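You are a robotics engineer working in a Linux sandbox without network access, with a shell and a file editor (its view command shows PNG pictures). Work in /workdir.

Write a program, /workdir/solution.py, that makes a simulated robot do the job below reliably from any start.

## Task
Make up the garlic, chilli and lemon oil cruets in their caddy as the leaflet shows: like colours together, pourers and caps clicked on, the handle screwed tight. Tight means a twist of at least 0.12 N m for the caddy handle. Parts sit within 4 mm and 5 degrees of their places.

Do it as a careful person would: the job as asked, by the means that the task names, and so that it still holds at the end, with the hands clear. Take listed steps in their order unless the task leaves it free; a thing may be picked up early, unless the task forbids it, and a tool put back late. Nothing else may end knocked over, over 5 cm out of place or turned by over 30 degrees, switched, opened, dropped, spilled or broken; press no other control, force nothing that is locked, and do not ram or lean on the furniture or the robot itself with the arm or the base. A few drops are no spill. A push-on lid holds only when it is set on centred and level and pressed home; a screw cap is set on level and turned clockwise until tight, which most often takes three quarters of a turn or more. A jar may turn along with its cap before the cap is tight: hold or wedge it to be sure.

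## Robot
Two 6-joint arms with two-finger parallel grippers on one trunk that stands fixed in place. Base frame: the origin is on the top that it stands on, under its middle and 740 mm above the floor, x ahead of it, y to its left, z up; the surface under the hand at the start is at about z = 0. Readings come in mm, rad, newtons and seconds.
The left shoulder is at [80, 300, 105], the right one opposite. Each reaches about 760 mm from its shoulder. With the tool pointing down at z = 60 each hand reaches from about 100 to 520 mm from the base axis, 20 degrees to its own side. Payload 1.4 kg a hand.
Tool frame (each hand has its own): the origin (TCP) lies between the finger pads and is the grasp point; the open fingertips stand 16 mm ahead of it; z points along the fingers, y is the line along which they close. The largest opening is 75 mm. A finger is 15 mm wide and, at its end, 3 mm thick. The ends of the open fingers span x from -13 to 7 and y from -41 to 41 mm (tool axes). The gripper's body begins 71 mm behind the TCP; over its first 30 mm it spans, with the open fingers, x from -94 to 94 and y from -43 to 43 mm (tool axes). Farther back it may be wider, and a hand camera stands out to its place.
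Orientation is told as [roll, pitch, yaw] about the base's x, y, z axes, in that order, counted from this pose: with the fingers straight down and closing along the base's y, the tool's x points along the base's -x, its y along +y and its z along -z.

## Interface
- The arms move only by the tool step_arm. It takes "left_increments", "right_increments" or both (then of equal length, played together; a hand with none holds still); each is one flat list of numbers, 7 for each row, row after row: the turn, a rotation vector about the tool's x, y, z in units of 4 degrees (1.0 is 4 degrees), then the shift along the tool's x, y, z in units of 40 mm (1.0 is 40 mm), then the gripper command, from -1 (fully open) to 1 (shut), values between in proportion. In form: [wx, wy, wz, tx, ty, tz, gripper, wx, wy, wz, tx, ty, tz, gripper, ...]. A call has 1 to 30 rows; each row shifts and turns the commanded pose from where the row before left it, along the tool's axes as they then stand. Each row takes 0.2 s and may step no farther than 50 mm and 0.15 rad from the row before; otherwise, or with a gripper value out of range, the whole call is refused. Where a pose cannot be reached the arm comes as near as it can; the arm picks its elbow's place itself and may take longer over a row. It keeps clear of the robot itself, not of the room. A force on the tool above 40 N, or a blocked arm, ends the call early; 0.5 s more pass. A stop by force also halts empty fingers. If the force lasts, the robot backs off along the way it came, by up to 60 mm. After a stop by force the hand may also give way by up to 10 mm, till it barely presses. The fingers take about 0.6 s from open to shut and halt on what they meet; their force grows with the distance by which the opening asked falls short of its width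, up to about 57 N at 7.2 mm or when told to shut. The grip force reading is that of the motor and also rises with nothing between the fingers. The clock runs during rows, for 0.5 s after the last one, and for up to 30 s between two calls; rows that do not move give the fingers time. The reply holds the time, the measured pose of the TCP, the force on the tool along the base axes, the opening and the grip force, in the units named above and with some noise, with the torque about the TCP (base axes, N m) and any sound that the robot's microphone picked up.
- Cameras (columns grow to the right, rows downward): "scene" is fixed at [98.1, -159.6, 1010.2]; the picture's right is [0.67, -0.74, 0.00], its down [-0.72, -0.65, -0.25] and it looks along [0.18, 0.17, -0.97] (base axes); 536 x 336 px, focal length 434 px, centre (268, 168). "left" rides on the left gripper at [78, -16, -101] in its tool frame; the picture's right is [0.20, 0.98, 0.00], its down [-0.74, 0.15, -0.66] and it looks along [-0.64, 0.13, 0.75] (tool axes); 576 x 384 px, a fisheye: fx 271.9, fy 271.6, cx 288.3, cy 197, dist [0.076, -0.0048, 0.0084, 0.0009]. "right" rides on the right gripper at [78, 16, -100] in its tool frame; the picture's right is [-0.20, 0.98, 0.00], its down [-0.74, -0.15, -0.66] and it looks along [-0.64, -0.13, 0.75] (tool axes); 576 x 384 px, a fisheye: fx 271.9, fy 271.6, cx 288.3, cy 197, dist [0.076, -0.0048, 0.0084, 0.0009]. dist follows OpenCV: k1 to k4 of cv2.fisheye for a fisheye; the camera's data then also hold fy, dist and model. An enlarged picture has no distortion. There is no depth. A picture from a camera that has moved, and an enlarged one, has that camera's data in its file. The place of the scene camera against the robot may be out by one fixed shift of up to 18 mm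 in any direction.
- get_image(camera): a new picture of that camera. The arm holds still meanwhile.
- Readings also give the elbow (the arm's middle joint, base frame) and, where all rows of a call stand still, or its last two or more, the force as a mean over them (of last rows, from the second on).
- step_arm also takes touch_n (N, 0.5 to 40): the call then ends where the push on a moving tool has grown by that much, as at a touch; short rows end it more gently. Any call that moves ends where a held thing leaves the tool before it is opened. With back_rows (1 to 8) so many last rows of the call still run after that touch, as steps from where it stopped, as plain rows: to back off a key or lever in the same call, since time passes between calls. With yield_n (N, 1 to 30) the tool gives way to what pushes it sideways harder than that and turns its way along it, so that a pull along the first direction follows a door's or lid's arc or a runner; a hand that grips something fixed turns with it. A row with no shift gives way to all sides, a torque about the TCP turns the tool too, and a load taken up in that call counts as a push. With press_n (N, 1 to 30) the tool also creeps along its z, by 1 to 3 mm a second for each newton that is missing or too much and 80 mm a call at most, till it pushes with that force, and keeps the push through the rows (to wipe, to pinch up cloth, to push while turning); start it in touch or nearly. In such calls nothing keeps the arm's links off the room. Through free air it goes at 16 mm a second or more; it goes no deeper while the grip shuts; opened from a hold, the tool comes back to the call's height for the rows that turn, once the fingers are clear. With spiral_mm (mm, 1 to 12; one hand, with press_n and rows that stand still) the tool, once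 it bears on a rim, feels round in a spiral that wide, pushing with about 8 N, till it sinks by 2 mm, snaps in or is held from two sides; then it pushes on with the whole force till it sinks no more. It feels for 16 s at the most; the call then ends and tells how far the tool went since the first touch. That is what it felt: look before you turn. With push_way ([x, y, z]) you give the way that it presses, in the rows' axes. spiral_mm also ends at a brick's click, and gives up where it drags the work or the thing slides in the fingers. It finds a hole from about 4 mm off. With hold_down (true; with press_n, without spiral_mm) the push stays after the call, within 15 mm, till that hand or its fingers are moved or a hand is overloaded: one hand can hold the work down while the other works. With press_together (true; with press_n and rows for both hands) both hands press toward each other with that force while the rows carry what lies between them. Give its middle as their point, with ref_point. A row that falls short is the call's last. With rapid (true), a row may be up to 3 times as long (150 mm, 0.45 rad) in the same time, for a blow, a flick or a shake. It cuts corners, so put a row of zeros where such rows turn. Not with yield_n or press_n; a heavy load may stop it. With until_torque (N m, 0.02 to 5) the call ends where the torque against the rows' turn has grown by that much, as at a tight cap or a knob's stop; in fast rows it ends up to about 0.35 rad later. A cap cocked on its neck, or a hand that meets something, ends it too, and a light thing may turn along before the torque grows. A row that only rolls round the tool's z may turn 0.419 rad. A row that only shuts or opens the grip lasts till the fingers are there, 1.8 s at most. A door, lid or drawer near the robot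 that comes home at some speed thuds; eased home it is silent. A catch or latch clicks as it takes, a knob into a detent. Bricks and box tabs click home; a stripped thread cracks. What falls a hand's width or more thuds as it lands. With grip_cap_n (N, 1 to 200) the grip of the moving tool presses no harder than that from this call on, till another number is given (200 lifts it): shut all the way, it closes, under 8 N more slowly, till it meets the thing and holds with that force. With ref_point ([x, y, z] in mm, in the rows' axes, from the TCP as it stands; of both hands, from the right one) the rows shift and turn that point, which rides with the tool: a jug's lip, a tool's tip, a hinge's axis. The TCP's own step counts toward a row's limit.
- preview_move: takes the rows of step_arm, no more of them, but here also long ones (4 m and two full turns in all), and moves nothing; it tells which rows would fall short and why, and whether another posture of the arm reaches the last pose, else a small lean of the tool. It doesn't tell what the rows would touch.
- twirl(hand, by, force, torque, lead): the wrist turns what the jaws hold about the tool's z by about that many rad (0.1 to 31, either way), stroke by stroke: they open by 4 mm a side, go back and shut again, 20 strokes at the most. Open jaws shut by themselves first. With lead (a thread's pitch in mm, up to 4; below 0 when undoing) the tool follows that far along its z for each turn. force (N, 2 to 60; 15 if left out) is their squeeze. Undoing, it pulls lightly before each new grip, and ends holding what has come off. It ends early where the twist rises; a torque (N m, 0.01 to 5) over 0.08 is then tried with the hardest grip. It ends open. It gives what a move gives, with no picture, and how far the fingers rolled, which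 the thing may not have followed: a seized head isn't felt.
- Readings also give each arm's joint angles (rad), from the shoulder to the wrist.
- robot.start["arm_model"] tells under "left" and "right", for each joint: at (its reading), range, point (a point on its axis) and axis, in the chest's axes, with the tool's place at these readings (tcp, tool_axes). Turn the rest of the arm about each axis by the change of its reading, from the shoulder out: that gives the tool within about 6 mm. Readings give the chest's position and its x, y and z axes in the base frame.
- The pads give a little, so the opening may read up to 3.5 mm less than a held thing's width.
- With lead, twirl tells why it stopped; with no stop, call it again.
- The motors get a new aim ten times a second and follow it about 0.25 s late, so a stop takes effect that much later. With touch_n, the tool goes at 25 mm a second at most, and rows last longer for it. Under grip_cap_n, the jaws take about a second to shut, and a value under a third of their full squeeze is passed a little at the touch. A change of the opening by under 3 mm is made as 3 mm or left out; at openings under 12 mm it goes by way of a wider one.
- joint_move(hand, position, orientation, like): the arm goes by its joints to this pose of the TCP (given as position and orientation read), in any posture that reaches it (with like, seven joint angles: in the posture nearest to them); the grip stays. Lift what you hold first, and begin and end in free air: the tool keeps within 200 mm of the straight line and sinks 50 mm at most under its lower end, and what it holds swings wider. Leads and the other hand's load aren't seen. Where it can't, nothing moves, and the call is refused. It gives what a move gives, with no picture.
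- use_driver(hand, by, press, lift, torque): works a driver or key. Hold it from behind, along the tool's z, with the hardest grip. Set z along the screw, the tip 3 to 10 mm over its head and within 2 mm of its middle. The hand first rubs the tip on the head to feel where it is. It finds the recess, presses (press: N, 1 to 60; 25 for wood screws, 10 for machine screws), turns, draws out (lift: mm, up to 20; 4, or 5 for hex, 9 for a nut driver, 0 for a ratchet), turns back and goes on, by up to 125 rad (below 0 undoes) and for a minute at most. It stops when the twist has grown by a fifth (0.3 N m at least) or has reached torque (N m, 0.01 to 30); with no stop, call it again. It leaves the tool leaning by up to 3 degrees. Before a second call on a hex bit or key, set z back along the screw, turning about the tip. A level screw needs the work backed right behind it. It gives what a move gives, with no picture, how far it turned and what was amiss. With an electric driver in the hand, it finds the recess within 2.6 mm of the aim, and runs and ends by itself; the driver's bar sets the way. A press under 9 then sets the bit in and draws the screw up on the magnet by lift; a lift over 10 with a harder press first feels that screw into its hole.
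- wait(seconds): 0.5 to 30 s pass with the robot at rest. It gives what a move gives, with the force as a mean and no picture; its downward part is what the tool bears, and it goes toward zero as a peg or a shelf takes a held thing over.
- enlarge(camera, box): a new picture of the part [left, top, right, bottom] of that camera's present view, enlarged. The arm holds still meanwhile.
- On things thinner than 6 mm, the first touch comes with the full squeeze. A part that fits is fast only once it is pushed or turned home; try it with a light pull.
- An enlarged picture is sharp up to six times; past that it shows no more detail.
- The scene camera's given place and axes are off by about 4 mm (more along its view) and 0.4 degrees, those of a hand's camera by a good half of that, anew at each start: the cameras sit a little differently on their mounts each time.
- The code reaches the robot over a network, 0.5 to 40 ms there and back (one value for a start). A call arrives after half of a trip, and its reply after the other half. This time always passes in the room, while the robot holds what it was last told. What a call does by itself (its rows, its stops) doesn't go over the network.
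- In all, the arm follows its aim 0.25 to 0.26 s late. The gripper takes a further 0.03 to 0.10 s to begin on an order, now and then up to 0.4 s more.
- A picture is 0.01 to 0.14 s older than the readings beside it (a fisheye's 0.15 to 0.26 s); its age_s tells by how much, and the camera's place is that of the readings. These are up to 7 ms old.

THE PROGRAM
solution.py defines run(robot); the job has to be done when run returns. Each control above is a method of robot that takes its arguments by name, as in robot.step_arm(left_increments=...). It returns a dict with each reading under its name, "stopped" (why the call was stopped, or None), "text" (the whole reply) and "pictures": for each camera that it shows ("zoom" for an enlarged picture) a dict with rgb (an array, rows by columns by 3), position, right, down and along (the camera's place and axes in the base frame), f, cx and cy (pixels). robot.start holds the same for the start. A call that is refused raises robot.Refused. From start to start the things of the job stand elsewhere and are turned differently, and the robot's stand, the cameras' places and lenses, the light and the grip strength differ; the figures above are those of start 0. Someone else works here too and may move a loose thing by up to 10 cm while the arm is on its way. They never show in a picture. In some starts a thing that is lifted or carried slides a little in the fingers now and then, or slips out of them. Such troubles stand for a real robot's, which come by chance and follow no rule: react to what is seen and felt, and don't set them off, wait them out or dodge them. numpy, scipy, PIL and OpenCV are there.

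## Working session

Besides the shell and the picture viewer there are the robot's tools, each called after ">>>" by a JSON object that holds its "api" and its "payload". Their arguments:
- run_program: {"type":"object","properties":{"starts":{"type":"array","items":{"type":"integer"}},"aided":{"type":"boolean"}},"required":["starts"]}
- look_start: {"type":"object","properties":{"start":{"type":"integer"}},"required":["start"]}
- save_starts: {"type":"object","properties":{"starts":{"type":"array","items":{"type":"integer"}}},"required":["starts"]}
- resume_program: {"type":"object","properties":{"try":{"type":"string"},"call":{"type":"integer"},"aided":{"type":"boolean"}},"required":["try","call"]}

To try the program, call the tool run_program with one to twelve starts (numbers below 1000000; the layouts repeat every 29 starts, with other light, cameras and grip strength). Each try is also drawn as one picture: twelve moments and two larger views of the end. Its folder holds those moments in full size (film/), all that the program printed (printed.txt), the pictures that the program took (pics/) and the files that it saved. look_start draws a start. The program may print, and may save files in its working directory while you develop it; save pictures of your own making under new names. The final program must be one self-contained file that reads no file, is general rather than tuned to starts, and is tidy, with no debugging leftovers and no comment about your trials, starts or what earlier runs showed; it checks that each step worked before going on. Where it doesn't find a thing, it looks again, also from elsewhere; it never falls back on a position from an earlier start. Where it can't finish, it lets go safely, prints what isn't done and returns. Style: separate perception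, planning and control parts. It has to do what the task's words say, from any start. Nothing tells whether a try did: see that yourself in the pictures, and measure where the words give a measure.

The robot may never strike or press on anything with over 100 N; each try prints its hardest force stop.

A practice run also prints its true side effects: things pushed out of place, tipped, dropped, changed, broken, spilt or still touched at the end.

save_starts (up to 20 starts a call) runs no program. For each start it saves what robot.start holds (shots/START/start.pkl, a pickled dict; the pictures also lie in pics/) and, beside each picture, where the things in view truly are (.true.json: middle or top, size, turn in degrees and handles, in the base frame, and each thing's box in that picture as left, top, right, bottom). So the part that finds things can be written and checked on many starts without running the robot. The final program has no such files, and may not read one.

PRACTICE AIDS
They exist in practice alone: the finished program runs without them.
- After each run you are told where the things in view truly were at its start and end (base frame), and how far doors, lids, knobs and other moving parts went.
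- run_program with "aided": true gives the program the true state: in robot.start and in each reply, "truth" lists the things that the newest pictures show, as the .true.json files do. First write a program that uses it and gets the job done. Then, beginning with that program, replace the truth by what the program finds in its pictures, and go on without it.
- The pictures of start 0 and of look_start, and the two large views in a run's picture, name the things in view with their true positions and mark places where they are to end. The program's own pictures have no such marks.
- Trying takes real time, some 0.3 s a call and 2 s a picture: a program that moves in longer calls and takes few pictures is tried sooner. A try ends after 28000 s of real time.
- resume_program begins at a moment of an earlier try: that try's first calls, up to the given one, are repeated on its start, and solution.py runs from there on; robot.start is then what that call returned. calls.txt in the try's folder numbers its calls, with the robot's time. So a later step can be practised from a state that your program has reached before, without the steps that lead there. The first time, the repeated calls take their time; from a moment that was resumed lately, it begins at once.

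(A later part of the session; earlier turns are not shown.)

```bash
cd /workdir && cat src/e_plan.py
```

```text
# ======================================================================
# Planning: room for the arm
# ======================================================================

def finger_points():
    """Points on one finger, closed to the middle, as (x, y, z, radius)."""
    rows = []
    for z in (16, 11, 5, -2, -10, -19, -29, -40, -50, -60):
        back = -5.6 - 0.9 * (16 - z)
        thick = np.interp(-z, [-15, 12, 24, 60], [3, 7.7, 12.4, 27])
        rows += [(x, y, z, 0) for x in np.linspace(back, 5.6, 2 + int((5.6 - back) / 12))
                 for y in (0, thick)]
    return np.array(rows)


FINGER_POINTS = finger_points()
HAND_BALLS = np.array(
    [(x, y, -72, 13) for x in (-80, -60, -40, -20, 0) for y in (-52, -31, -10, 10, 31, 52)]
    + [(-44, 0, z, 36) for z in (-105, -135, -165)] + [(x, 0, -122, 13) for x in (5, 25, 45, 62)])
CAMERA_BALL = np.array([85, 18, -110, 24])
HAND_BOXES = [(-8, (8, 32), -12, 20), (-30, (30, 50), -60, -12), (-40, (48, 58), -90, -55),
              (-44, (30, 30), -205, -90), (50, (55, 36), -140, -82)]
OWN_FOOT_RADIUS, OWN_FOOT_TOP = 55.0, 170.0
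WALL = 660.0


def hand_balls(side, opening):
    """The hand in its tool's frame, as balls."""
    finger = FINGER_POINTS + [0, opening / 2, 0, 0]
    return np.vstack([finger, finger * [1, -1, 1, 1], HAND_BALLS,
                      CAMERA_BALL * [1, -1 if side == "left" else 1, 1, 1]])


def part_balls(kind, where):
    """A part with this pose, as balls along its axis."""
    rows = []
    for radius, foot, top in BULK[kind]:
        for z in np.linspace(foot, top, 2 + int((top - foot) / 12)):
            rows += [(*apply(where, radius * level(k * math.pi / 4) + UP * z), 0) for k in range(8)]
    return np.array(rows)


def moved(balls, by):
    return np.column_stack([apply(by, balls[:, :3]), balls[:, 3]])


def link_balls(points):
    """The arm from its shoulder to its wrist, as balls; points are its joints."""
    shares = np.linspace(0, 1, 6)[:, None]
    middles = np.vstack([a + shares * (b - a) for a, b in zip(points[1:4], points[2:5])])
    return np.column_stack([middles, np.repeat([45, 45, 40], 6)])


class Obstacles:
    """Upright boxes with rounded corners, each in a frame of its own.

    The tray's rim counts as lower than it is, since a fingertip may brush it.
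    """

    BRUSH = 5.0

    def __init__(self):
        self.frames, self.sizes = np.zeros((0, 4, 4)), np.zeros((0, 5))

    def add(self, where, radius, foot, top, half=(0, 0)):
        self.frames = np.concatenate([self.frames, inverse(where)[None]])
        self.sizes = np.vstack([self.sizes, [*half, radius, foot, top]])

    def add_part(self, part):
        if part.kind == "tray":
            for k in range(4):
                half = np.abs(level((k + 1) * math.pi / 2)[:2]) * (TRAY_HALF - 2)
                middle = level(k * math.pi / 2) * [*TRAY_HALF - 2, 0]
                self.add(part.pose @ pose(middle), 1, -10, TRAY_RIM - self.BRUSH, half)
            return
        for radius, foot, top in BULK[part.kind]:
            self.add(part.pose, radius, foot, top)

    def gaps(self, balls):
        """How far each ball stays from the nearest obstacle."""
        local = balls[:, :3] @ self.frames[:, :3, :3].transpose(0, 2, 1) + self.frames[:, None, :3, 3]
        sizes = self.sizes[:, None]
        out = np.maximum(np.abs(local[..., :2]) - sizes[..., :2], 0)
        beside = np.hypot(out[..., 0], out[..., 1]) - sizes[..., 2]
        above = np.maximum(sizes[..., 3] - local[..., 2], local[..., 2] - sizes[..., 4])
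        apart = np.where((beside > 0) & (above > 0), np.hypot(beside, above),
                         np.maximum(beside, above))
        return apart.min(axis=0) - balls[:, 3]


def parking_joints(kinematics):
    """A posture high up and out of the way on the arm's own side."""
    azimuth = 0.45 * np.sign(kinematics.base[1])
    place = kinematics.base * [1, 1, 0] + 190 * level(azimuth) + UP * 300
    return kinematics.solve(pose(place, tool_rotation(azimuth, 36 * DEG)))


class Room:
    """What one arm has to keep clear of, and how much room it has in a posture.

    With alone, the other arm is taken to be parked, wherever it is now.
    """

    JOINT_MARGIN = 2.5 * DEG

    def __init__(self, belief, side, without=(), alone=False):
        self.belief, self.tool = belief, belief.tools[side]
        self.kinematics = self.tool.kinematics
        self.things, self.own_foot = Obstacles(), Obstacles()
        self.own_foot.add(pose([*self.kinematics.base[:2], 0]), OWN_FOOT_RADIUS, 0, OWN_FOOT_TOP)
        self.add_fixtures()
        other = belief.tools[other_side(side)]
        self.add_arm(other.kinematics, parking_joints(other.kinematics) if alone else other.joints)
        for part in belief.found_parts():
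            if part not in without and part.root is not self.tool:
                self.things.add_part(part)
        held = belief.held_by(self.tool)
        self.load = np.zeros((0, 4)) if held is None else part_balls(held.kind, held.local)

    def add_fixtures(self):
        """The table, the camera's pole, the wall, and what stands behind and beyond the tray."""
        add, tray = self.things.add, self.belief.tray
        add(pose(), 5000, -500, -2)
        add(pose(), 55, 0, 1000)
        add(pose([WALL + 100, 0, 0]), 0, 0, 1000, (100, 2000))
        if tray.known:
            x, y, _ = tray.middle
            add(tray.pose, 0, -10, TRAY_FLOOR - 2, TRAY_HALF)
            add(pose([x + 345, y - 75, 0], rot([0, 0.3, 0])), 0, -100, 340, (191, 250))
            add(pose([400, y - 600, 0]), 0, 0, 70, (500, 300))
        else:
            add(pose([620, -280, 0], rot([0, 0.3, 0])), 0, -100, 340, (191, 400))

    def add_arm(self, kinematics, joints):
        tool, points, _ = kinematics.chain(joints)
        for a, b in zip([points[0] * [1, 1, 0], *points[1:4]], points[1:5]):
            self.things.add(pose(a, rot_onto(UP, unit(b - a))), 60, -40, norm(b - a) + 40)
        for x, half, foot, top in HAND_BOXES:
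            self.things.add(tool @ pose([x, 0, 0]), 10, foot, top, half)

    def cover_unknown(self, top):
        """Takes the whole table to be filled up to this height."""
        self.things.add(pose([600, 0, 0]), 0, -100, top, (460, 900))

    def joints(self, tool):
        """The true joint angles for a tool pose, and their least margin; None if out of reach."""
        joints = self.kinematics.solve(tool)
        if joints is None:
            return None, -1.0
        margin = self.margin(joints)
        return (joints if margin > self.JOINT_MARGIN else None), margin

    def margin(self, joints):
        read = self.tool.joints_to_read(joints, 1)
        low, high = self.kinematics.limits.T
        straight = read[2] - 28 * DEG
        return min((read - low).min(), (high - read).min(), straight)

    def gap(self, joints, opening, loaded=True):
        """The least gap between the arm, with what it holds, and anything else."""
        tool, points, _ = self.kinematics.chain(joints)
        hand = hand_balls(self.tool.side, opening)
        if loaded:
            hand = np.vstack([hand, self.load])
        hand = moved(hand, tool)
        return min(self.things.gaps(np.vstack([hand, link_balls(points)])).min(),
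                   self.own_foot.gaps(hand).min())

    def sight_gap(self, tool, target, spare):
        """How widely the camera's line of sight passes things, but for its last stretch."""
        eye = apply(tool, self.tool.camera.local[:3, 3])
        steps = np.arange(spare, max(norm(eye - target), spare + 1), 8.0)[:, None]
        line = target + steps * unit(eye - target)
        return self.things.gaps(np.column_stack([line, np.zeros(len(line))])).min()

    # ---- paths

    def leg_is_free(self, a, b, opening, needed):
        """Whether the straight way between two postures keeps the gap that needed asks for."""
        share = 0.0
        length = np.abs(b - a) @ [600, 600, 450, 330, 260, 140] + 1
        while share < 1:
            joints = a + share * (b - a)
            gap = self.gap(joints, opening)
            spare = gap - needed(joints)
            if spare < 0:
                return False
            share += max(spare, 12) / length
        return True

    def path(self, goal, opening):
        """Postures that lead from the present one to goal, as roomily as can be; None if none do."""
        routes = (self.route(goal, opening, *room) for room in ((14, 0), (10, 40), (6, 90)))
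        return next(filter(None, routes), None)

    def route(self, goal, opening, margin, grace):
        """A way to goal whose gaps widen to the margin, from so far beyond its ends on."""
        start = self.tool.joints
        ends = [(self.kinematics.chain(q)[0], self.gap(q, opening)) for q in (start, goal)]

        def needed(joints):
            here = self.kinematics.chain(joints)[0][:3, 3]
            return min(margin, *(gap - 1.5 + 0.12 * max(0, norm(here - end[:3, 3]) - grace)
                                 for end, gap in ends))

        def length(route):
            return sum(np.abs(b - a) @ [5, 4, 3, 2, 1.5, 1] for a, b in zip(route[:-1], route[1:]))

        ways_out, ways_in = ([None, *self.raised(end, opening, needed)] for end, _ in ends)
        routes = [[q for q in (start, a, middle, b, goal) if q is not None]
                  for middle in (None, parking_joints(self.kinematics))
                  for a in ways_out for b in ways_in]
        known = {}
        for route in sorted(routes, key=length):
            legs = list(zip(route[:-1], route[1:]))
            if any(known.get((id(a), id(b))) is False for a, b in legs):
                continue
            for a, b in legs[::2] + legs[1::2]:
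                if (id(a), id(b)) not in known:
                    known[id(a), id(b)] = self.leg_is_free(a, b, opening, needed)
                if not known[id(a), id(b)]:
                    break
            else:
                return route[1:]
        return None

    def raised(self, tool, opening, needed):
        """Free postures above a tool pose, tilted outward as far as the wrist needs it."""
        outward = level(heading_of(tool[:3, 3] - self.kinematics.base))
        postures = []
        for rise, back in itertools.product((35, 75, 120, 180, 240), (0, 70)):
            higher = shifted(tool, UP * rise - outward * back)
            for tilt in np.arange(0, 61, 10) * DEG:
                joints, _ = self.joints(turned(higher, np.cross(outward, UP) * tilt, higher[:3, 3]))
                if joints is not None:
                    if self.gap(joints, opening) > needed(joints):
                        postures.append(joints)
                    break
        return postures


# ======================================================================
# Planning: grasps and views
# ======================================================================

# A way to take a part: the arm, the tool's pose in the part's frame, the opening
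# to come with, how high above the part the hand first stops to look, the rests
# on the table that it may be brought to (None if it goes to its seat), and the
# tool's pose over that place.
Pick = namedtuple("Pick", "cost side grasp opening rise rests end", defaults=(None, None))
# A pose on the table in which a part may be left, and the cost of going on from there.
Rest = namedtuple("Rest", "cost pose")
# A way to put a part down: the tool's poses from the end back to where it comes from.
Placing = namedtuple("Placing", "cost way")
LEAST_GAP = 3.0
HOVER = 14.0


@contextmanager
def supposing(part, where):
    """Lets a part rest in this pose for the time being."""
    before = part.parent, part.local
    part.parent, part.local = None, where
    try:
        yield
    finally:
        part.parent, part.local = before


def grasp_in_part(kind, tilt, reach):
    """The tool's pose on a part: tilted from its axis, the tips reaching so far past the axis."""
    pinch = np.array([-1.0, 0, FINGERTIP - reach])
    rotation = tool_rotation(0, tilt)
    corners = np.array([(-5.6, 0, FINGERTIP), (5.6, 0, FINGERTIP)]) - pinch
    height = HANDLING[kind].lowest - (corners @ rotation.T)[:, 2].min()
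    return pose(UP * height - rotation @ pinch, rotation)


def spun(angle):
    return pose(rotation=rot(UP * angle))


def upright_like(part_pose, seat):
    """The seat's pose, turned about its axis to be as near as can be to the part's."""
    return pose(seat[:3, 3], rot_onto(part_pose[:3, 2], seat[:3, 2]) @ part_pose[:3, :3])


class Planner:
    """Chooses arms, grasps, places to put things and places to look from."""

    HEADINGS = np.arange(0, 360, 15) * DEG
    TILTS = np.array([20, 25, 15, 30, 10, 35, 40, 45, 50, 0, -10, -20]) * DEG
    SIDE_TILTS = np.array([55, -50, -45, 60, -55, 65, -60, 75, -75, 90, -90,
                           105, -105, 120, -120, -135]) * DEG
    SIDE_HOLDS = [(0, 6, 0), (1.2, 3.5, 0), (1.5, 6, 4), (2.7, 3.5, 4), (5, 2, 4)]
    AWKWARD = 9.0

    def __init__(self, belief):
        self.belief = belief
        self.random = np.random.default_rng(0)

    @staticmethod
    def posture_cost(room, tools):
        """How awkward the tool poses are for the arm; None if one is out of reach."""
        cost = 0.0
        for tool in tools:
            joints, margin = room.joints(tool)
            if joints is None:
                return None
            cost = max(cost, 3 * ramp(margin, 14 * DEG, 2 * DEG) ** 2
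                       + 0.25 * (joints[4] - math.pi / 2) ** 2 + 0.08 * joints[5] ** 2)
        return cost

    @staticmethod
    def crowding_cost(room, tools, opening):
        """How near the hand comes to things at these poses; None if too near."""
        gap = min(room.gap(room.kinematics.solve(tool), opening, False) for tool in tools)
        return None if gap < LEAST_GAP else 3 * ramp(gap, 7.5, LEAST_GAP) ** 2

    def station(self, room, options, opening, spare, limit):
        """The cheapest of the options (cost, tool poses, point to see): (cost, index), or None."""
        ranked = []
        for index, (cost, tools, _) in enumerate(options):
            awkward = self.posture_cost(room, tools) if cost < limit else None
            if awkward is not None:
                ranked.append((cost + awkward, index))
        best = None
        for cost, index in sorted(ranked):
            if cost >= limit:
                break
            _, tools, target = options[index]
            cost += 1.5 * ramp(room.sight_gap(tools[0], target, spare), 10, -10)
            crowding = self.crowding_cost(room, tools, opening) if cost < limit else None
            if crowding is not None and cost + crowding < limit:
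                limit = cost + crowding
                best = limit, index
        return best

    # ---- putting down

    def ways_to_seat(self, room, part, grasp):
        """The handle comes in sideways between two cruets, the other parts from above."""
        handling, seat = HANDLING[part.kind], self.belief.seat_pose(part)
        top = UP * (handling.clear + HOVER)
        tracks = [[0 * top, top / 3, 2 * top / 3, top]]
        if part.kind == "handle":
            gaps = [seat[:3, :3] @ -unit(ring_place(colour) * [1, 1, 0]) for colour in COLOURS]
            tracks = [[0 * top, top, top + 50 * gap, top + 105 * gap] for gap in gaps]
            tracks = [track for track in tracks if room.things.gaps(
                part_balls(part.kind, shifted(seat, track[-1]))).min() > 8]
        for track, heading in itertools.product(tracks, self.HEADINGS):
            yield (0, [shifted(seat @ spun(heading) @ grasp, shift) for shift in track],
                   apply(seat, UP * handling.entry))

    def ways_to_rest(self, part, grasp, rests):
        """A squat part may be let go leaning, where the hand could not stand it upright."""
        most, radius = HANDLING[part.kind].rights, HANDLING[part.kind].width / 2
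        for rest in rests:
            ends = [(0, rest.pose)]
            if lean_of(rest.pose) < 25 * DEG:
                ends = [(2 * share ** 2, rest.pose @ spun(heading) @ pose(
                    UP * radius * abs(math.sin(share * most)), rot(grasp[:3, 1] * share * most)))
                    for share in ((0, -0.4, 0.4, -0.7, 0.7, -1, 1) if most else (0,))
                    for heading in self.HEADINGS]
            for cost, end in ends:
                yield (cost + rest.cost, [shifted(end @ grasp, UP * up) for up in (0, 20, 45)],
                       end[:3, 3])

    def placing(self, room, part, grasp, rests, limit=math.inf):
        """The best way to bring a part in this grasp to one of the rests, or else its seat."""
        options = list(self.ways_to_seat(room, part, grasp) if rests is None
                       else self.ways_to_rest(part, grasp, rests))
        best = self.station(room, options, HANDLING[part.kind].width + 10, 38, limit)
        return best and Placing(best[0], options[best[1]][1])

    def free_spots(self, part):
        """Clear spots on the pourers' tray or between the trays, the roomiest first."""
        belief, things = self.belief, Obstacles()
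        x, y = np.meshgrid(np.arange(170, 341, 10.0),
                           np.arange(belief.tray.middle[1] - 60, belief.cruet_tray[1], 10))
        spots = np.column_stack([x.ravel(), y.ravel(), np.zeros(x.size)])
        spots[:, 2] = belief.floor_heights(spots)
        things.add(pose(belief.cruet_tray), CRUET_TRAY_RADIUS, 0, TRAY_RIM)
        for tool in belief.tools.values():
            things.add(pose(tool.kinematics.base * [1, 1, 0]), 100, 0, TRAY_RIM)
        for other in belief.found_parts():
            if other is not part:
                things.add_part(other)
        gaps = things.gaps(np.column_stack([spots + UP * 4, np.zeros(len(spots))]))
        merits = np.minimum(gaps, 80) - 0.03 * np.linalg.norm(spots - part.middle, axis=1)
        merits[gaps < width_of(part.kind) / 2 + 14] = -math.inf
        while merits.max() > -math.inf:
            spot = spots[merits.argmax()]
            merits[np.linalg.norm(spots - spot, axis=1) < 45] = -math.inf
            yield spot

    def useful_rests(self, part, poses, onward_rests, count):
        """The first few of the poses from which the part can be taken on."""
        rests = []
        for where in poses:
            with supposing(part, where):
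                onward = self.pick(part, onward_rests)
            if onward:
                rests.append(Rest(onward.cost, where))
            if len(rests) == count:
                break
        return [rest._replace(cost=rest.cost - min(r.cost for r in rests)) for rest in rests]

    def any_rests(self, part):
        """Rests for a held part that cannot be brought to where it was meant to go."""
        spots = list(itertools.islice(self.free_spots(part), 5))
        if part.upright and part.kind != "handle":
            return [Rest(0, pose(spot)) for spot in spots]
        under = part.middle - UP * LYING[part.kind][0]
        return [Rest(0, shifted(turned(part.pose, UP * heading, under), spot - under))
                for spot in spots for heading in self.HEADINGS if not part.upright]

    def lying_poses(self, part):
        """The lying part, moved to a free spot and turned every way."""
        under = part.middle * [1, 1, 0]
        under[2] = self.belief.floor_heights(under[None])[0]
        for spot in itertools.islice(self.free_spots(part), 2):
            for heading in self.HEADINGS[::2]:
                yield shifted(turned(part.pose, UP * heading, under), spot - under)

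    @staticmethod
    def stroke(room, tool, axis):
        """How far the hand can swing about the handle: counter-clockwise, and clockwise."""
        ends, opening = [], HANDLING["handle"].width + 12
        for way in (1, -1):
            angle = 0.0
            while angle < 80 * DEG:
                joints, margin = room.joints(turned(tool, UP * way * (angle + 4 * DEG), axis))
                if margin < 5 * DEG or room.gap(joints, opening, False) < 5:
                    break
                angle += 4 * DEG
            ends.append(angle)
        return ends

    # ---- picking up

    def grasp_options(self, part):
        """Grasps that suit the way the part rests: (cost, pose on the part, its turns about it)."""
        if part.upright:
            best_tilt = (10 if HANDLING[part.kind].push else 20) * DEG
            for tilt in self.TILTS:
                yield 4 * (tilt - best_tilt) ** 2, grasp_in_part(part.kind, tilt, 7), self.HEADINGS
            return
        down = heading_of(-UP @ part.pose[:3, :3])
        for (cost, depth, along), tilt in itertools.product(self.SIDE_HOLDS, self.SIDE_TILTS):
            reach = (depth - 5.6 * abs(math.cos(tilt))) / abs(math.sin(tilt))
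            yield (cost, shifted(grasp_in_part(part.kind, tilt, reach), UP * along),
                   [down + (0 if tilt > 0 else math.pi)])

    def picking(self, room, part, grasp, turns, limit):
        """The best way for one arm to come at a part with this grasp, or None."""
        best = None
        rise = 45.0 if not part.upright else max(45.0, height_of(part.kind) - grasp[2, 3] + 30)
        target = apply(part.pose, UP * grasp[2, 3])
        options = [(0, [shifted(part.pose @ spun(turn) @ grasp, UP * up)
                        for up in (0, 10, 25, rise)], target) for turn in turns]
        for spare, extra in ((16, 0), (11, 0.5), (7, 1.5)):
            opening = HANDLING[part.kind].width + spare + 5 * (part.kind == "infuser")
            found = self.station(room, options, opening, 38, limit - extra)
            if found:
                limit = found[0] + extra
                best = Pick(limit, room.tool.side, spun(turns[found[1]]) @ grasp, opening, rise)
        return best

    def pick(self, part, rests):
        """The best pick after which the same hand can bring the part to a rest or its seat."""
        best = None
        for side in SIDES:
            room, room_after = (Room(self.belief, side, gone, alone=True) for gone in ([], [part]))
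            for cost, grasp, turns in self.grasp_options(part):
                limit = (best.cost if best else math.inf) - cost
                pick = self.picking(room, part, grasp, turns, limit)
                placing = pick and self.placing(room_after, part, pick.grasp, rests,
                                                limit - pick.cost)
                if placing:
                    best = pick._replace(cost=cost + pick.cost + placing.cost, rests=rests,
                                         end=placing.way[-1])
        return best

    def still_fits(self, part, plan):
        """Whether a pick can be made, now that more is known of where things are."""
        room = Room(self.belief, plan.side)
        joints, _ = room.joints(part.pose @ plan.grasp)
        return joints is not None and room.gap(joints, plan.opening) > LEAST_GAP - 1.5

    def next_pick(self, part):
        """The pick that gets a part on: to its seat if it can, else to a better rest.

        A lying cap or pourer is stood up first. A lying part that no hand can take
        on is first turned round.
        """
        must_stand = not part.upright and HANDLING[part.kind].rights > 0
        pick = None if must_stand else self.pick(part, None)
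        if pick or part.kind == "handle" and part.upright:
            return pick
        rests = None
        if part.upright or must_stand:
            spots = itertools.islice(self.free_spots(part), 12)
            rests = self.useful_rests(part, map(pose, spots), None, 4)
            pick = self.pick(part, rests)
        if part.upright or pick and pick.cost < self.AWKWARD:
            return pick
        turns = self.useful_rests(part, self.lying_poses(part), rests, 8)
        return self.pick(part, turns) or pick

    # ---- views

    def high_postures(self, room, count):
        """Free postures, drawn at random, in which the camera looks down on the table."""
        draw, base = self.random.uniform, room.kinematics.base
        for _ in range(count):
            azimuth = draw(-1.5, 1.0) * np.sign(base[1])
            place = base * [1, 1, 0] + draw(90, 450) * level(azimuth) + UP * draw(130, 330)
            rotation = tool_rotation(azimuth, draw(5, 45) * DEG) @ rot(UP * draw(-2, 2))
            rotation = rot(level(azimuth) * draw(-0.5, 0.5)) @ rotation
            joints, _ = room.joints(pose(place, rotation))
            if joints is not None:
                yield joints, pose(place, rotation)

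    def sight_worth(self, tool, tool_pose, points, best_distance):
        """How well the camera would see each point from this tool pose, from 0 to 1."""
        camera = tool_pose @ tool.camera.local
        seen = apply(inverse(camera), points)
        uv, distance = tool.lens.project(seen), np.linalg.norm(seen, axis=1)
        inside = np.minimum(uv, tool.lens.size - uv).min(axis=1)
        steep = (camera[2, 3] - points[:, 2]) / distance
        hidden = gripper_hides(tool.opening, tool.camera.local[:3, 3],
                               apply(tool.camera.local, seen), 8)
        return (ramp(inside, 15, 45) * ramp(steep, 0.25, 0.6) * ~hidden * (seen[:, 2] > 0)
                * np.minimum(1, (best_distance / distance) ** 2))

    def view(self, rooms, points, weights, like=None):
        """Arms and postures that would see most of the weighted points, best first.

        Postures near the one given as like are much preferred.
        """
        views = []
        for room in rooms:
            tool = room.tool
            for joints, tool_pose in self.high_postures(room, 500):
                worth = weights @ self.sight_worth(tool, tool_pose, points, 330)
                if like is not None:
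                    worth *= math.exp(-np.abs(joints - like) @ [1.5, 1.5, 1, 1, 0.7, 0.5])
                views.append((worth * (1 - 0.03 * np.abs(joints - tool.joints).sum()), room, joints))
        views.sort(key=lambda view: -view[0])
        return ((room, joints) for _, room, joints in views
                if room.gap(joints, room.tool.opening) > 20)

    def close_view(self, room, sight, target, taken):
        """Free postures that see a target past all in sight, across the lines taken; best first."""
        tool, views = room.tool, []
        for joints, tool_pose in self.high_postures(room, 2500):
            line = unit(apply(tool_pose, tool.camera.local[:3, 3]) - target)
            fresh = min((1 - (line @ other) ** 2 for other in taken), default=1)
            worth = self.sight_worth(tool, tool_pose, target[None], 220)[0] * (0.05 + fresh)
            if worth > 0:
                views.append((worth * (1 - 0.03 * np.abs(joints - tool.joints).sum()),
                              joints, tool_pose))
        views.sort(key=lambda view: -view[0])
        return (joints for _, joints, tool_pose in views
                if sight.sight_gap(tool_pose, target, 22) > 7 and room.gap(joints, tool.opening) > 20)
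```

```bash
cd /workdir && cat src/f_control.py src/z_debug.py; cat t10.py dev.py
```

```text
# ======================================================================
# Control: moving the arms and taking pictures
# ======================================================================

class Setback(Exception):
    """A step did not go as planned; the job takes stock and tries anew."""


def eased(count):
    """Shares of a way, one for each row, that start and end gently."""
    shares = np.arange(1, count + 1) / count
    return shares ** 2 * (3 - 2 * shares)


def between(a, b, share):
    turn = rot_vector(a[:3, :3].T @ b[:3, :3])
    return pose(a[:3, 3] + share * (b[:3, 3] - a[:3, 3]), a[:3, :3] @ rot(share * turn))


def steps_in(a, b, shift, turn):
    """How many steps of this shift and turn lie between two poses."""
    change = twist_of(inverse(a) @ b)
    return max(norm(change[:3]) / shift, norm(change[3:]) / turn)


class Arm:
    """One arm. Goals are true poses; the belief turns them into what the motors are told."""

    ROW_SHIFT, ROW_TURN, SWING_TURN = 42.0, 0.135, 0.09

    def __init__(self, robot, belief, side):
        self.robot, self.belief, self.side = robot, belief, side
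        self.tool = belief.tools[side]
        self.asked = MAX_OPENING
        self.wood = wood_colour(robot.start["pictures"][side]["rgb"])
        self.clicks = 0

    def take(self, reply):
        self.clicks += any(sound in str(reply.get("heard")) for sound in ("snap", "click"))
        for side, tool in self.belief.tools.items():
            self.belief.take_reading(side, read_pose(reply, side))
            tool.opening = reply[side + "_width"]
        return reply

    def send(self, changes, still=1, opening=None, **options):
        """Moves the tool by these changes of pose, a row for each; tells why it stopped, if so.

        A new opening is taken on half way.
        """
        twists = [twist_of(change) for change in changes] + [np.zeros(6)] * still
        rows = []
        for twist in twists:
            if opening is not None and len(rows) >= len(changes) // 2:
                self.asked = float(np.clip(opening, 0, MAX_OPENING))
            rows.append([*twist[3:] / (4 * DEG), *twist[:3] / 40, 1 - 2 * self.asked / MAX_OPENING])
        for first in range(0, len(rows), 30):
            flat = [round(float(value), 5) for row in rows[first:first + 30] for value in row]
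            try:
                reply = self.take(self.robot.step_arm(**{self.side + "_increments": flat},
                                                      **options))
            except self.robot.Refused as refusal:
                raise Setback(f"a move was refused: {refusal}") from None
            if reply["stopped"]:
                return reply["stopped"]
        return None

    def trace(self, readings, start=None, **options):
        """Moves the tool through these poses, as they would be read."""
        poses = [self.tool.reading if start is None else start, *readings]
        return self.send([inverse(a) @ b for a, b in zip(poses[:-1], poses[1:])], **options)

    def to_read(self, goal):
        reading = self.tool.pose_to_read(goal)
        if reading is None:
            raise Setback("a pose is out of reach")
        return reading

    def follow(self, route, opening=None):
        """Goes through these true postures, straight in the joints from one to the next."""
        chain, readings = self.tool.kinematics.chain, []
        stops = [self.tool.read_joints, *map(self.tool.joints_to_read, route)]
        for a, b in zip(stops[:-1], stops[1:]):
            coarse = [chain(a + share * (b - a))[0] for share in np.linspace(0, 1, 9)]
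            steps = 8 * max(steps_in(p, q, self.ROW_SHIFT, self.ROW_TURN)
                            for p, q in zip(coarse[:-1], coarse[1:]))
            readings += [chain(a + share * (b - a))[0] for share in eased(int(1.5 * steps) + 2)]
        stopped = self.trace(readings, opening=opening)
        if stopped or steps_in(self.tool.reading, readings[-1], 15, 5 * DEG) > 1:
            raise Setback(f"the {self.side} arm did not get through: {stopped}")

    def slide(self, goal, step=20.0, **options):
        """Goes straight to a true pose."""
        here, there = self.tool.reading, self.to_read(goal)
        count = int(1.5 * steps_in(here, there, step, step / 250)) + 1
        stopped = self.trace([between(here, there, share) for share in eased(count)], **options)
        if stopped:
            raise Setback(f"the {self.side} hand was stopped: {stopped}")

    def lift(self, height):
        self.slide(shifted(self.tool.pose, UP * height))

    def miss(self, goal, point):
        """How far a point that rides with the tool is from where the goal puts it."""
        return apply(goal @ inverse(self.tool.pose), point) - point

    def settle(self, goal, point=None, within=0.35, tries=4):
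        """Nudges the tool, against the joints' friction, till it stands at the goal."""
        riding = np.zeros(3) if point is None else apply(inverse(self.tool.pose), point)
        for _ in range(tries):
            miss = self.miss(goal, apply(self.tool.pose, riding))
            miss[2] -= np.clip(miss[2], -1, 1)
            square = steps_in(self.tool.pose, goal, math.inf, 0.8 * DEG) < 1
            if square and norm(miss * [1, 1, 0.6]) < within:
                return
            self.slide(shifted(self.tool.pose, miss) if square else goal)

    def set_opening(self, opening):
        self.send([], still=3, opening=opening)
        return self.tool.opening

    def press(self, point, most):
        """Pushes straight down through a point, harder and harder, till it clicks."""
        start = command = self.tool.reading
        point, clicks = apply(start @ inverse(self.tool.pose), point), self.clicks
        for force in np.arange(3, most + 1, 3):
            here = shifted(start, UP * (self.tool.reading[2, 3] - start[2, 3]))
            if norm(self.tool.reading[:3, 3] - here[:3, 3]) > 6:
                break
            aim = self.tool.kinematics.aim_for(here, -force * UP, point)
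            stopped = self.send([inverse(command) @ aim], still=0)
            command = self.tool.reading if stopped else aim
            if stopped or self.clicks > clicks:
                break
        here = shifted(start, UP * (self.tool.reading[2, 3] - start[2, 3]))
        self.trace([between(command, here, share) for share in eased(4)], command)

    def swing(self, axis, angle, push=0.0, **options):
        """Turns the tool about an upright axis through a point, pushing down on it meanwhile.

        Tells why it stopped, if so.
        """
        start = self.tool.pose
        point = apply(self.tool.reading @ inverse(start), axis)
        shares = np.r_[0, eased(int(1.5 * abs(angle) / self.SWING_TURN) + 1), 1]
        readings = [self.to_read(turned(start, UP * angle * share, axis)) for share in shares]
        aims = [self.tool.kinematics.aim_for(each, -push * UP, point) for each in readings[:-1]]
        return self.trace([*aims, readings[-1]], **options)

    def twist(self, count=1):
        """How hard the tool is held back from turning clockwise, in N m."""
        return np.mean([self.take(self.robot.wait(seconds=0.5))[self.side + "_torque"][2]
                        for _ in range(count)])

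    def look(self, focus=None):
        """A view from where the hand stands, enlarged around these points if they are few."""
        box = None if focus is None else self.box_around(focus)
        if box is None:
            reply = self.robot.get_image(camera=self.side)
        else:
            reply = self.robot.enlarge(camera=self.side, box=box)
        picture = Picture(next(iter(reply["pictures"].values())), self.wood)
        return View(self.belief, self.tool, picture)

    def box_around(self, points):
        lens = self.tool.lens
        uv = np.clip(lens.project(apply(inverse(self.tool.camera.pose), points)), 0, lens.size)
        low, high = uv.min(axis=0), uv.max(axis=0)
        side = max(110, (high - low).max() + 30)
        if side > 330:
            return None
        corner = np.clip((low + high - side) / 2, 0, lens.size - side).astype(int)
        return [int(v) for v in (*corner, *(corner + int(side)))]


# ---------------- debug (not in the final program)
import json, os, pickle, sys, time, traceback
cv2.setNumThreads(1)
np.set_printoptions(precision=2, suppress=True, linewidth=200)
CFG = json.load(open('/workdir/cfg.json'))
_LOG = open('log.txt', 'w'); _N = {'call': 0, 'pic': 0, 'view': None, 'rgb': None, 't': 0, 'truth': {}}
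TN={'white cruet':'garlic oil cruet','red cruet':'chilli oil cruet','yellow cruet':'lemon oil cruet','white infuser':'garlic infuser','red infuser':'chilli infuser','yellow infuser':'lemon infuser','caddy':'cruet caddy','handle':'caddy handle','tray':'pourer tray',**{c+' pourer':c+' pourer' for c in('white','red','yellow')},**{c+' cap':c+' spout cap' for c in('white','red','yellow')}}
def L(*a):
    _LOG.write(' '.join(str(x) for x in a) + '\n'); _LOG.flush()
_print = print
def print(*a):
    _print(*a); L('PRINT', '#%d' % _N['call'], *a)
os.makedirs('ov', exist_ok=True); _REC = open('rec.pkl', 'wb'); _SNAP = open('snap.pkl', 'wb')
class Proxy:
    def __init__(s, r):
        _N['truth'].update({t['name']: t for t in r.start.get('truth') or [] if isinstance(t, dict)}); s._r = r; s.start = r.start; s.Refused = r.Refused; pickle.dump(('start', None, r.start), _REC)
    def __getattr__(s, name):
        def call(**k):
            if name in ('get_image', 'enlarge'): _flush_view()
            rep = getattr(s._r, name)(**k); _N['call'] += 1
            pickle.dump((name, k, rep), _REC); _REC.flush()
            for t in rep.get('truth') or []:
                if isinstance(t, dict): _N['truth'][t['name']] = t
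            if name in ('get_image', 'enlarge'):
                _N['pic'] += 1; _N['rgb'] = next(iter(rep['pictures'].values()))['rgb']
                L(f"#{_N['call']} PIC {_N['pic']}", k)
            elif 't' in rep:
                side = _N['side'] = k.get('hand') or ('left' if 'left_increments' in k else 'right' if 'right_increments' in k else _N.get('side', 'left'))
                o = {a: b for a, b in k.items() if 'increments' not in a and a != 'push_way'}
                extra = [l for l in rep['text'].split('\n') if not l.startswith(('t:', 'left', 'right', 'chest', 'truth'))]
                L(f"#{_N['call']} {name[:4]} {side[0]} n={len(k.get(side + '_increments', [])) // 7} t={rep['t']} p={rep[side + '_position']} F={rep.get(side + '_mean force', rep[side + '_ft_force'])} M={rep[side + '_torque']} w={rep[side + '_width']}", o or '', rep['stopped'] or '', ' | '.join(extra)[:300])
            else: L(f"#{_N['call']} {name}", rep['text'][:500])
            return rep
        return call
def _flush_view():
    v = _N['view']
    if v is None or 'marks' not in v.__dict__: return
    pickle.dump((_N['pic'], v.snap()), _SNAP); _SNAP.flush()
    k = 1.5; rgb = _N['rgb']
    im = cv2.resize(np.clip(rgb[..., ::-1] * min(2.5, 120 / np.mean(rgb[..., 1])), 0, 255).astype(np.uint8), None, fx=k, fy=k, interpolation=cv2.INTER_CUBIC)
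    for uv, col in v.marks:
        for u in (uv + .5) * k: cv2.circle(im, tuple(int(x) for x in np.round(u * 4 - 2)), 3, col, -1, shift=2)
    cv2.imwrite(f"ov/{_N['pic']:03d}.jpg", im[::-1, ::-1], [1, 88]); _N['view'] = None
def _wrap(cls, name, before=None, after=None):
    f = getattr(cls, name)
    def g(*a, **k):
        if before: before(*a, **k)
        r = f(*a, **k)
        if after: after(r, *a, **k)
        return r
    setattr(cls, name, g)
_FITS = []
def _look(r, arm, *a, **k):
    _N['view'] = r; r.marks = []; r.state = None
    def keep():
        r.state = dict(side=arm.side, camera=r.tool.camera.pose, tool=r.tool.pose, reading=r.tool.reading, opening=r.tool.opening, wood=arm.wood, parts={p.name: p.pose for p in r.belief.found_parts()})
    keep(); r.keep = keep; r.snap = lambda: r.state
def _mark(v, part, col):
    sp = inverse(v.tool.camera.pose) @ part.pose; o, _ = v.outline(part, sp)
    if 'marks' in v.__dict__: v.keep(); v.marks.append((v.picture.project(apply(sp, o.points)), col))
def _fits():
    s = ' '.join('-' if f is None else 'm%.2f t%.1f s%.0f v%.2f b%.1f;' % (f.fit.matched, f.fit.tinted, f.fit.surprise, f.share, f.breadth) for f in _FITS[-3:]); any_ = any(f is not None for f in _FITS); _FITS.clear(); return s, any_
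def _before_follow(v, part):
    _FITS.clear(); _N['was'] = inverse(v.tool.pose) @ part.pose
def _follow(r, v, part):
    s, any_ = _fits()
    if any_:
        _mark(v, part, (0, 255, 0) if r == SEEN else (255, 0, 255)); now = inverse(v.tool.pose) @ part.pose
        d = v.tool.pose[:3, :3] @ (apply(now, UP * height_of(part.kind) / 2) - apply(_N['was'], UP * height_of(part.kind) / 2))
        t = _N['truth'].get(TN.get(part.name))
        L('    ', part.name, r, s, 'd', d, 'at', part.middle.round(1), 'lean %.1f' % (lean_of(part.pose) / DEG), 'true %s %s' % (np.round(t['centre'], 1), t['tilt']) if t else '')
def _find(r, v, part, *a):
    s, any_ = _fits()
    if r: _mark(v, part, (255, 255, 0))
    if any_: L('    FIND', part.name, r, s, (part.middle.round(1), 'lean %.0f' % (lean_of(part.pose) / DEG)) if r else '')
_wrap(Arm, 'look', after=_look)
_wrap(View, 'fit', after=lambda r, *a, **k: _FITS.append(r))
_wrap(View, 'follow', _before_follow, _follow)
_wrap(View, 'find', lambda *a: _FITS.clear(), _find)
def _true_rel(part, sup):
    a, b = (_N['truth'].get(TN.get(p.name)) for p in (part, sup))
    return np.array(a['centre']) - b['centre'] if a and b else ''
def _rel(job, part):
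    sup, loc = job.belief.seat_of(part); rel, H = job.belief.relation(part, sup)
    L('    REL', part.name, 'off', job.belief.seat_pose(part)[:3, :3] @ (rel[:3, 3] - loc[:3, 3]), 'lean %.1f' % (lean_of(rel) / DEG), 'sig', np.sqrt(np.diag(job.belief.spread(H)))[:3], 'true', _true_rel(part, sup))
_wrap(Job, 'look_at_fit', after=lambda r, job, part, e: _rel(job, part))
_wrap(Belief, 'doubt_of_reach', after=lambda r, b, t, j, p: _N.get('dr') != round(r, 2) and (_N.update(dr=round(r, 2)), L('    REACH', t.side, p.name, '%.1f' % r)))
_wrap(Job, 'confirm', after=lambda r, job, arm, part: _rel(job, part))
_wrap(View, 'way_round', after=lambda r, v, part: L('    WAY', '%.2f' % r, _fits()[0], 'head %.0f' % (heading_of(part.pose[:3, 2]) / DEG)))
_wrap(Planner, 'next_pick', after=lambda r, pl, part: L('PLAN', part.name, r and (r.side, 'cost %.1f tilt %.0f open %.0f' % (r.cost, np.arctan2(-r.grasp[2, 0], -r.grasp[2, 2]) / DEG, r.opening), r.rests and len(r.rests))))
_wrap(Planner, 'stroke', after=lambda r, *a: L('STROKE', np.degrees(r))); Planner.stroke = staticmethod(Planner.stroke)
for _n in ('pick', 'close_on', 'carry', 'insert', 'set_down', 'release', 'make_up', 'mount_handle', 'tighten'):
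    _wrap(Job, _n, lambda job, *a, _n=_n, **k: L('==', _n, [getattr(x, 'name', '') for x in a], 'cpu %.0f' % time.process_time()))
class _P(pickle.Pickler):
    def persistent_id(s, o):
        if isinstance(o, Proxy): return 'robot'
        if isinstance(o, type) and globals().get(o.__name__) is o: return o.__name__
class _U(pickle.Unpickler):
    def persistent_load(s, n): return _N['robot'] if n == 'robot' else globals()[n]
def _save(job, *a, **k):
    for t in job.belief.tools.values(): t.lens.image = None
    with open(f"state_{_N['call']}.pkl", 'wb') as f: _P(f).dump(job)
_wrap(Job, 'advance', _save)
if CFG.get('resume'):
    def _init(job, robot):
        _N['robot'] = robot; _N['call'] = CFG['call']
        old = _U(open(f"/workdir/runs/{CFG['resume']}/state_{CFG['call']}.pkl", 'rb')).load()
        job.misfits = 0; job.__dict__.update(old.__dict__)
    Job.__init__ = _init; Job.survey = lambda job: None
if os.path.exists('/workdir/exp.py'): exec(open('/workdir/exp.py').read())
_run = run
def run(robot):
    try:
        _run(Proxy(robot))
    except Exception:
        print(traceback.format_exc()[-900:])
    _flush_view()
    print('calls', _N['call'], 'pics', _N['pic'], 'cpu %.0f' % time.process_time())
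# offline: find a lost part in logged views.  t10.py run part_name first_pic last_pic
exec(open('dev.py').read())
run,name,a,b_=sys.argv[1],sys.argv[2],int(sys.argv[3]),int(sys.argv[4])
pics,snaps=load(run); R=sorted(glob.glob(f'/workdir/runs/{run}*'))[0]
S=next(stream(R+'/rec.pkl'))[2]; ims=[]
around=np.array(eval(sys.argv[5]),float)
for n in range(a,b_+1):
    if n not in snaps: continue
    s=snaps[n]; B=Belief(S); tool=B.tools[s['side']]
    tool.set_reading(s['tool']); tool.camera.local=inverse(tool.pose)@s['camera']; tool.opening=s['opening']; B.covariance*=1e-3
    o=B.tools[other_side(s['side'])]; o.set_reading(o.kinematics.chain(parking_joints(o.kinematics))[0])
    for p in B.parts.values():
        if p.name in s['parts'] and p.name!=name: B.put(p,None,s['parts'][p.name]); p.found=p.known=True
    part=next(p for p in B.parts.values() if p.name==name); part.known=part.disturbed=True
    v=View(B,tool,Picture(pics[n],s['wood'])); t=time.time()
    ok=v.find(part,around,float(sys.argv[6]) if len(sys.argv)>6 else 330)
    f=v.fit(part) if ok else None
    print(n,ok,'%.0fs'%(time.time()-t),*((part.middle.round(1),'lean %.0f head %.0f'%(lean_of(part.pose)/DEG,heading_of(part.pose[:3,2])/DEG),f and 'm%.2f t%.2f v%.2f'%(f.fit.matched,f.fit.tinted,f.share)) if ok else ()),flush=True)
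    im=overlay(v,pics[n]['rgb'],[part] if ok else [B.caddy],gain=1.1); cv2.imwrite(f'/tmp/f{n:03d}.jpg',im)
import glob,pickle,time,sys
exec(compile(''.join(open(f).read() for f in sorted(glob.glob('/workdir/src/[a-y]_*.py'))),'/workdir/_all.py','exec'))
open('/workdir/_all.py','w').write(''.join(open(f).read() for f in sorted(glob.glob('/workdir/src/[a-y]_*.py'))))
from truth import truth
from mont import mont
np.set_printoptions(precision=2,suppress=True,linewidth=200)
TN={'white cruet':'garlic oil cruet','red cruet':'chilli oil cruet','yellow cruet':'lemon oil cruet','white infuser':'garlic infuser','red infuser':'chilli infuser','yellow infuser':'lemon infuser','caddy':'cruet caddy','handle':'caddy handle','tray':'pourer tray',**{c+' pourer':c+' pourer' for c in('white','red','yellow')},**{c+' cap':c+' spout cap' for c in('white','red','yellow')}}
def overlay(view,rgb,parts=None,k=1.5,gain=1.4):
    im=cv2.resize(np.clip(rgb[...,::-1]*gain,0,255).astype(np.uint8),None,fx=k,fy=k,interpolation=cv2.INTER_CUBIC)
    for p in parts or view.belief.found_parts():
        sp=inverse(view.tool.camera.pose)@p.pose;o,_=view.outline(p,sp)
        for u in (view.picture.project(apply(sp,o.points))+.5)*k: cv2.circle(im,tuple(np.round(u*4-2).astype(int)),3,(0,255,0),-1,shift=2)
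    return im[::-1,::-1].copy()
def stream(f):
    with open(f,'rb') as h:
        while True:
            try: yield pickle.load(h)
            except Exception: return
def load(run):
    """pics[n] = raw picture dict, snaps[n] = belief after picture n"""
    run=sorted(glob.glob(f'/workdir/runs/{run}*'))[0]
    pics={};n=0
    for name,k,rep in stream(run+'/rec.pkl'):
        if name in('get_image','enlarge'): n+=1;pics[n]=next(iter(rep['pictures'].values()))
    return pics,dict(stream(run+'/snap.pkl'))
class _U(pickle.Unpickler):
    def persistent_load(s, n): return None if n == 'robot' else globals()[n]
    def find_class(s, m, n):
        return globals()[n] if n in globals() and isinstance(globals()[n], type) and not m.startswith(('numpy','builtins','collections')) else super().find_class(m, n)
def job_at(run, call):
    return _U(open(sorted(glob.glob(f'/workdir/runs/{run}*'))[0] + f'/state_{call}.pkl', 'rb')).load()
```

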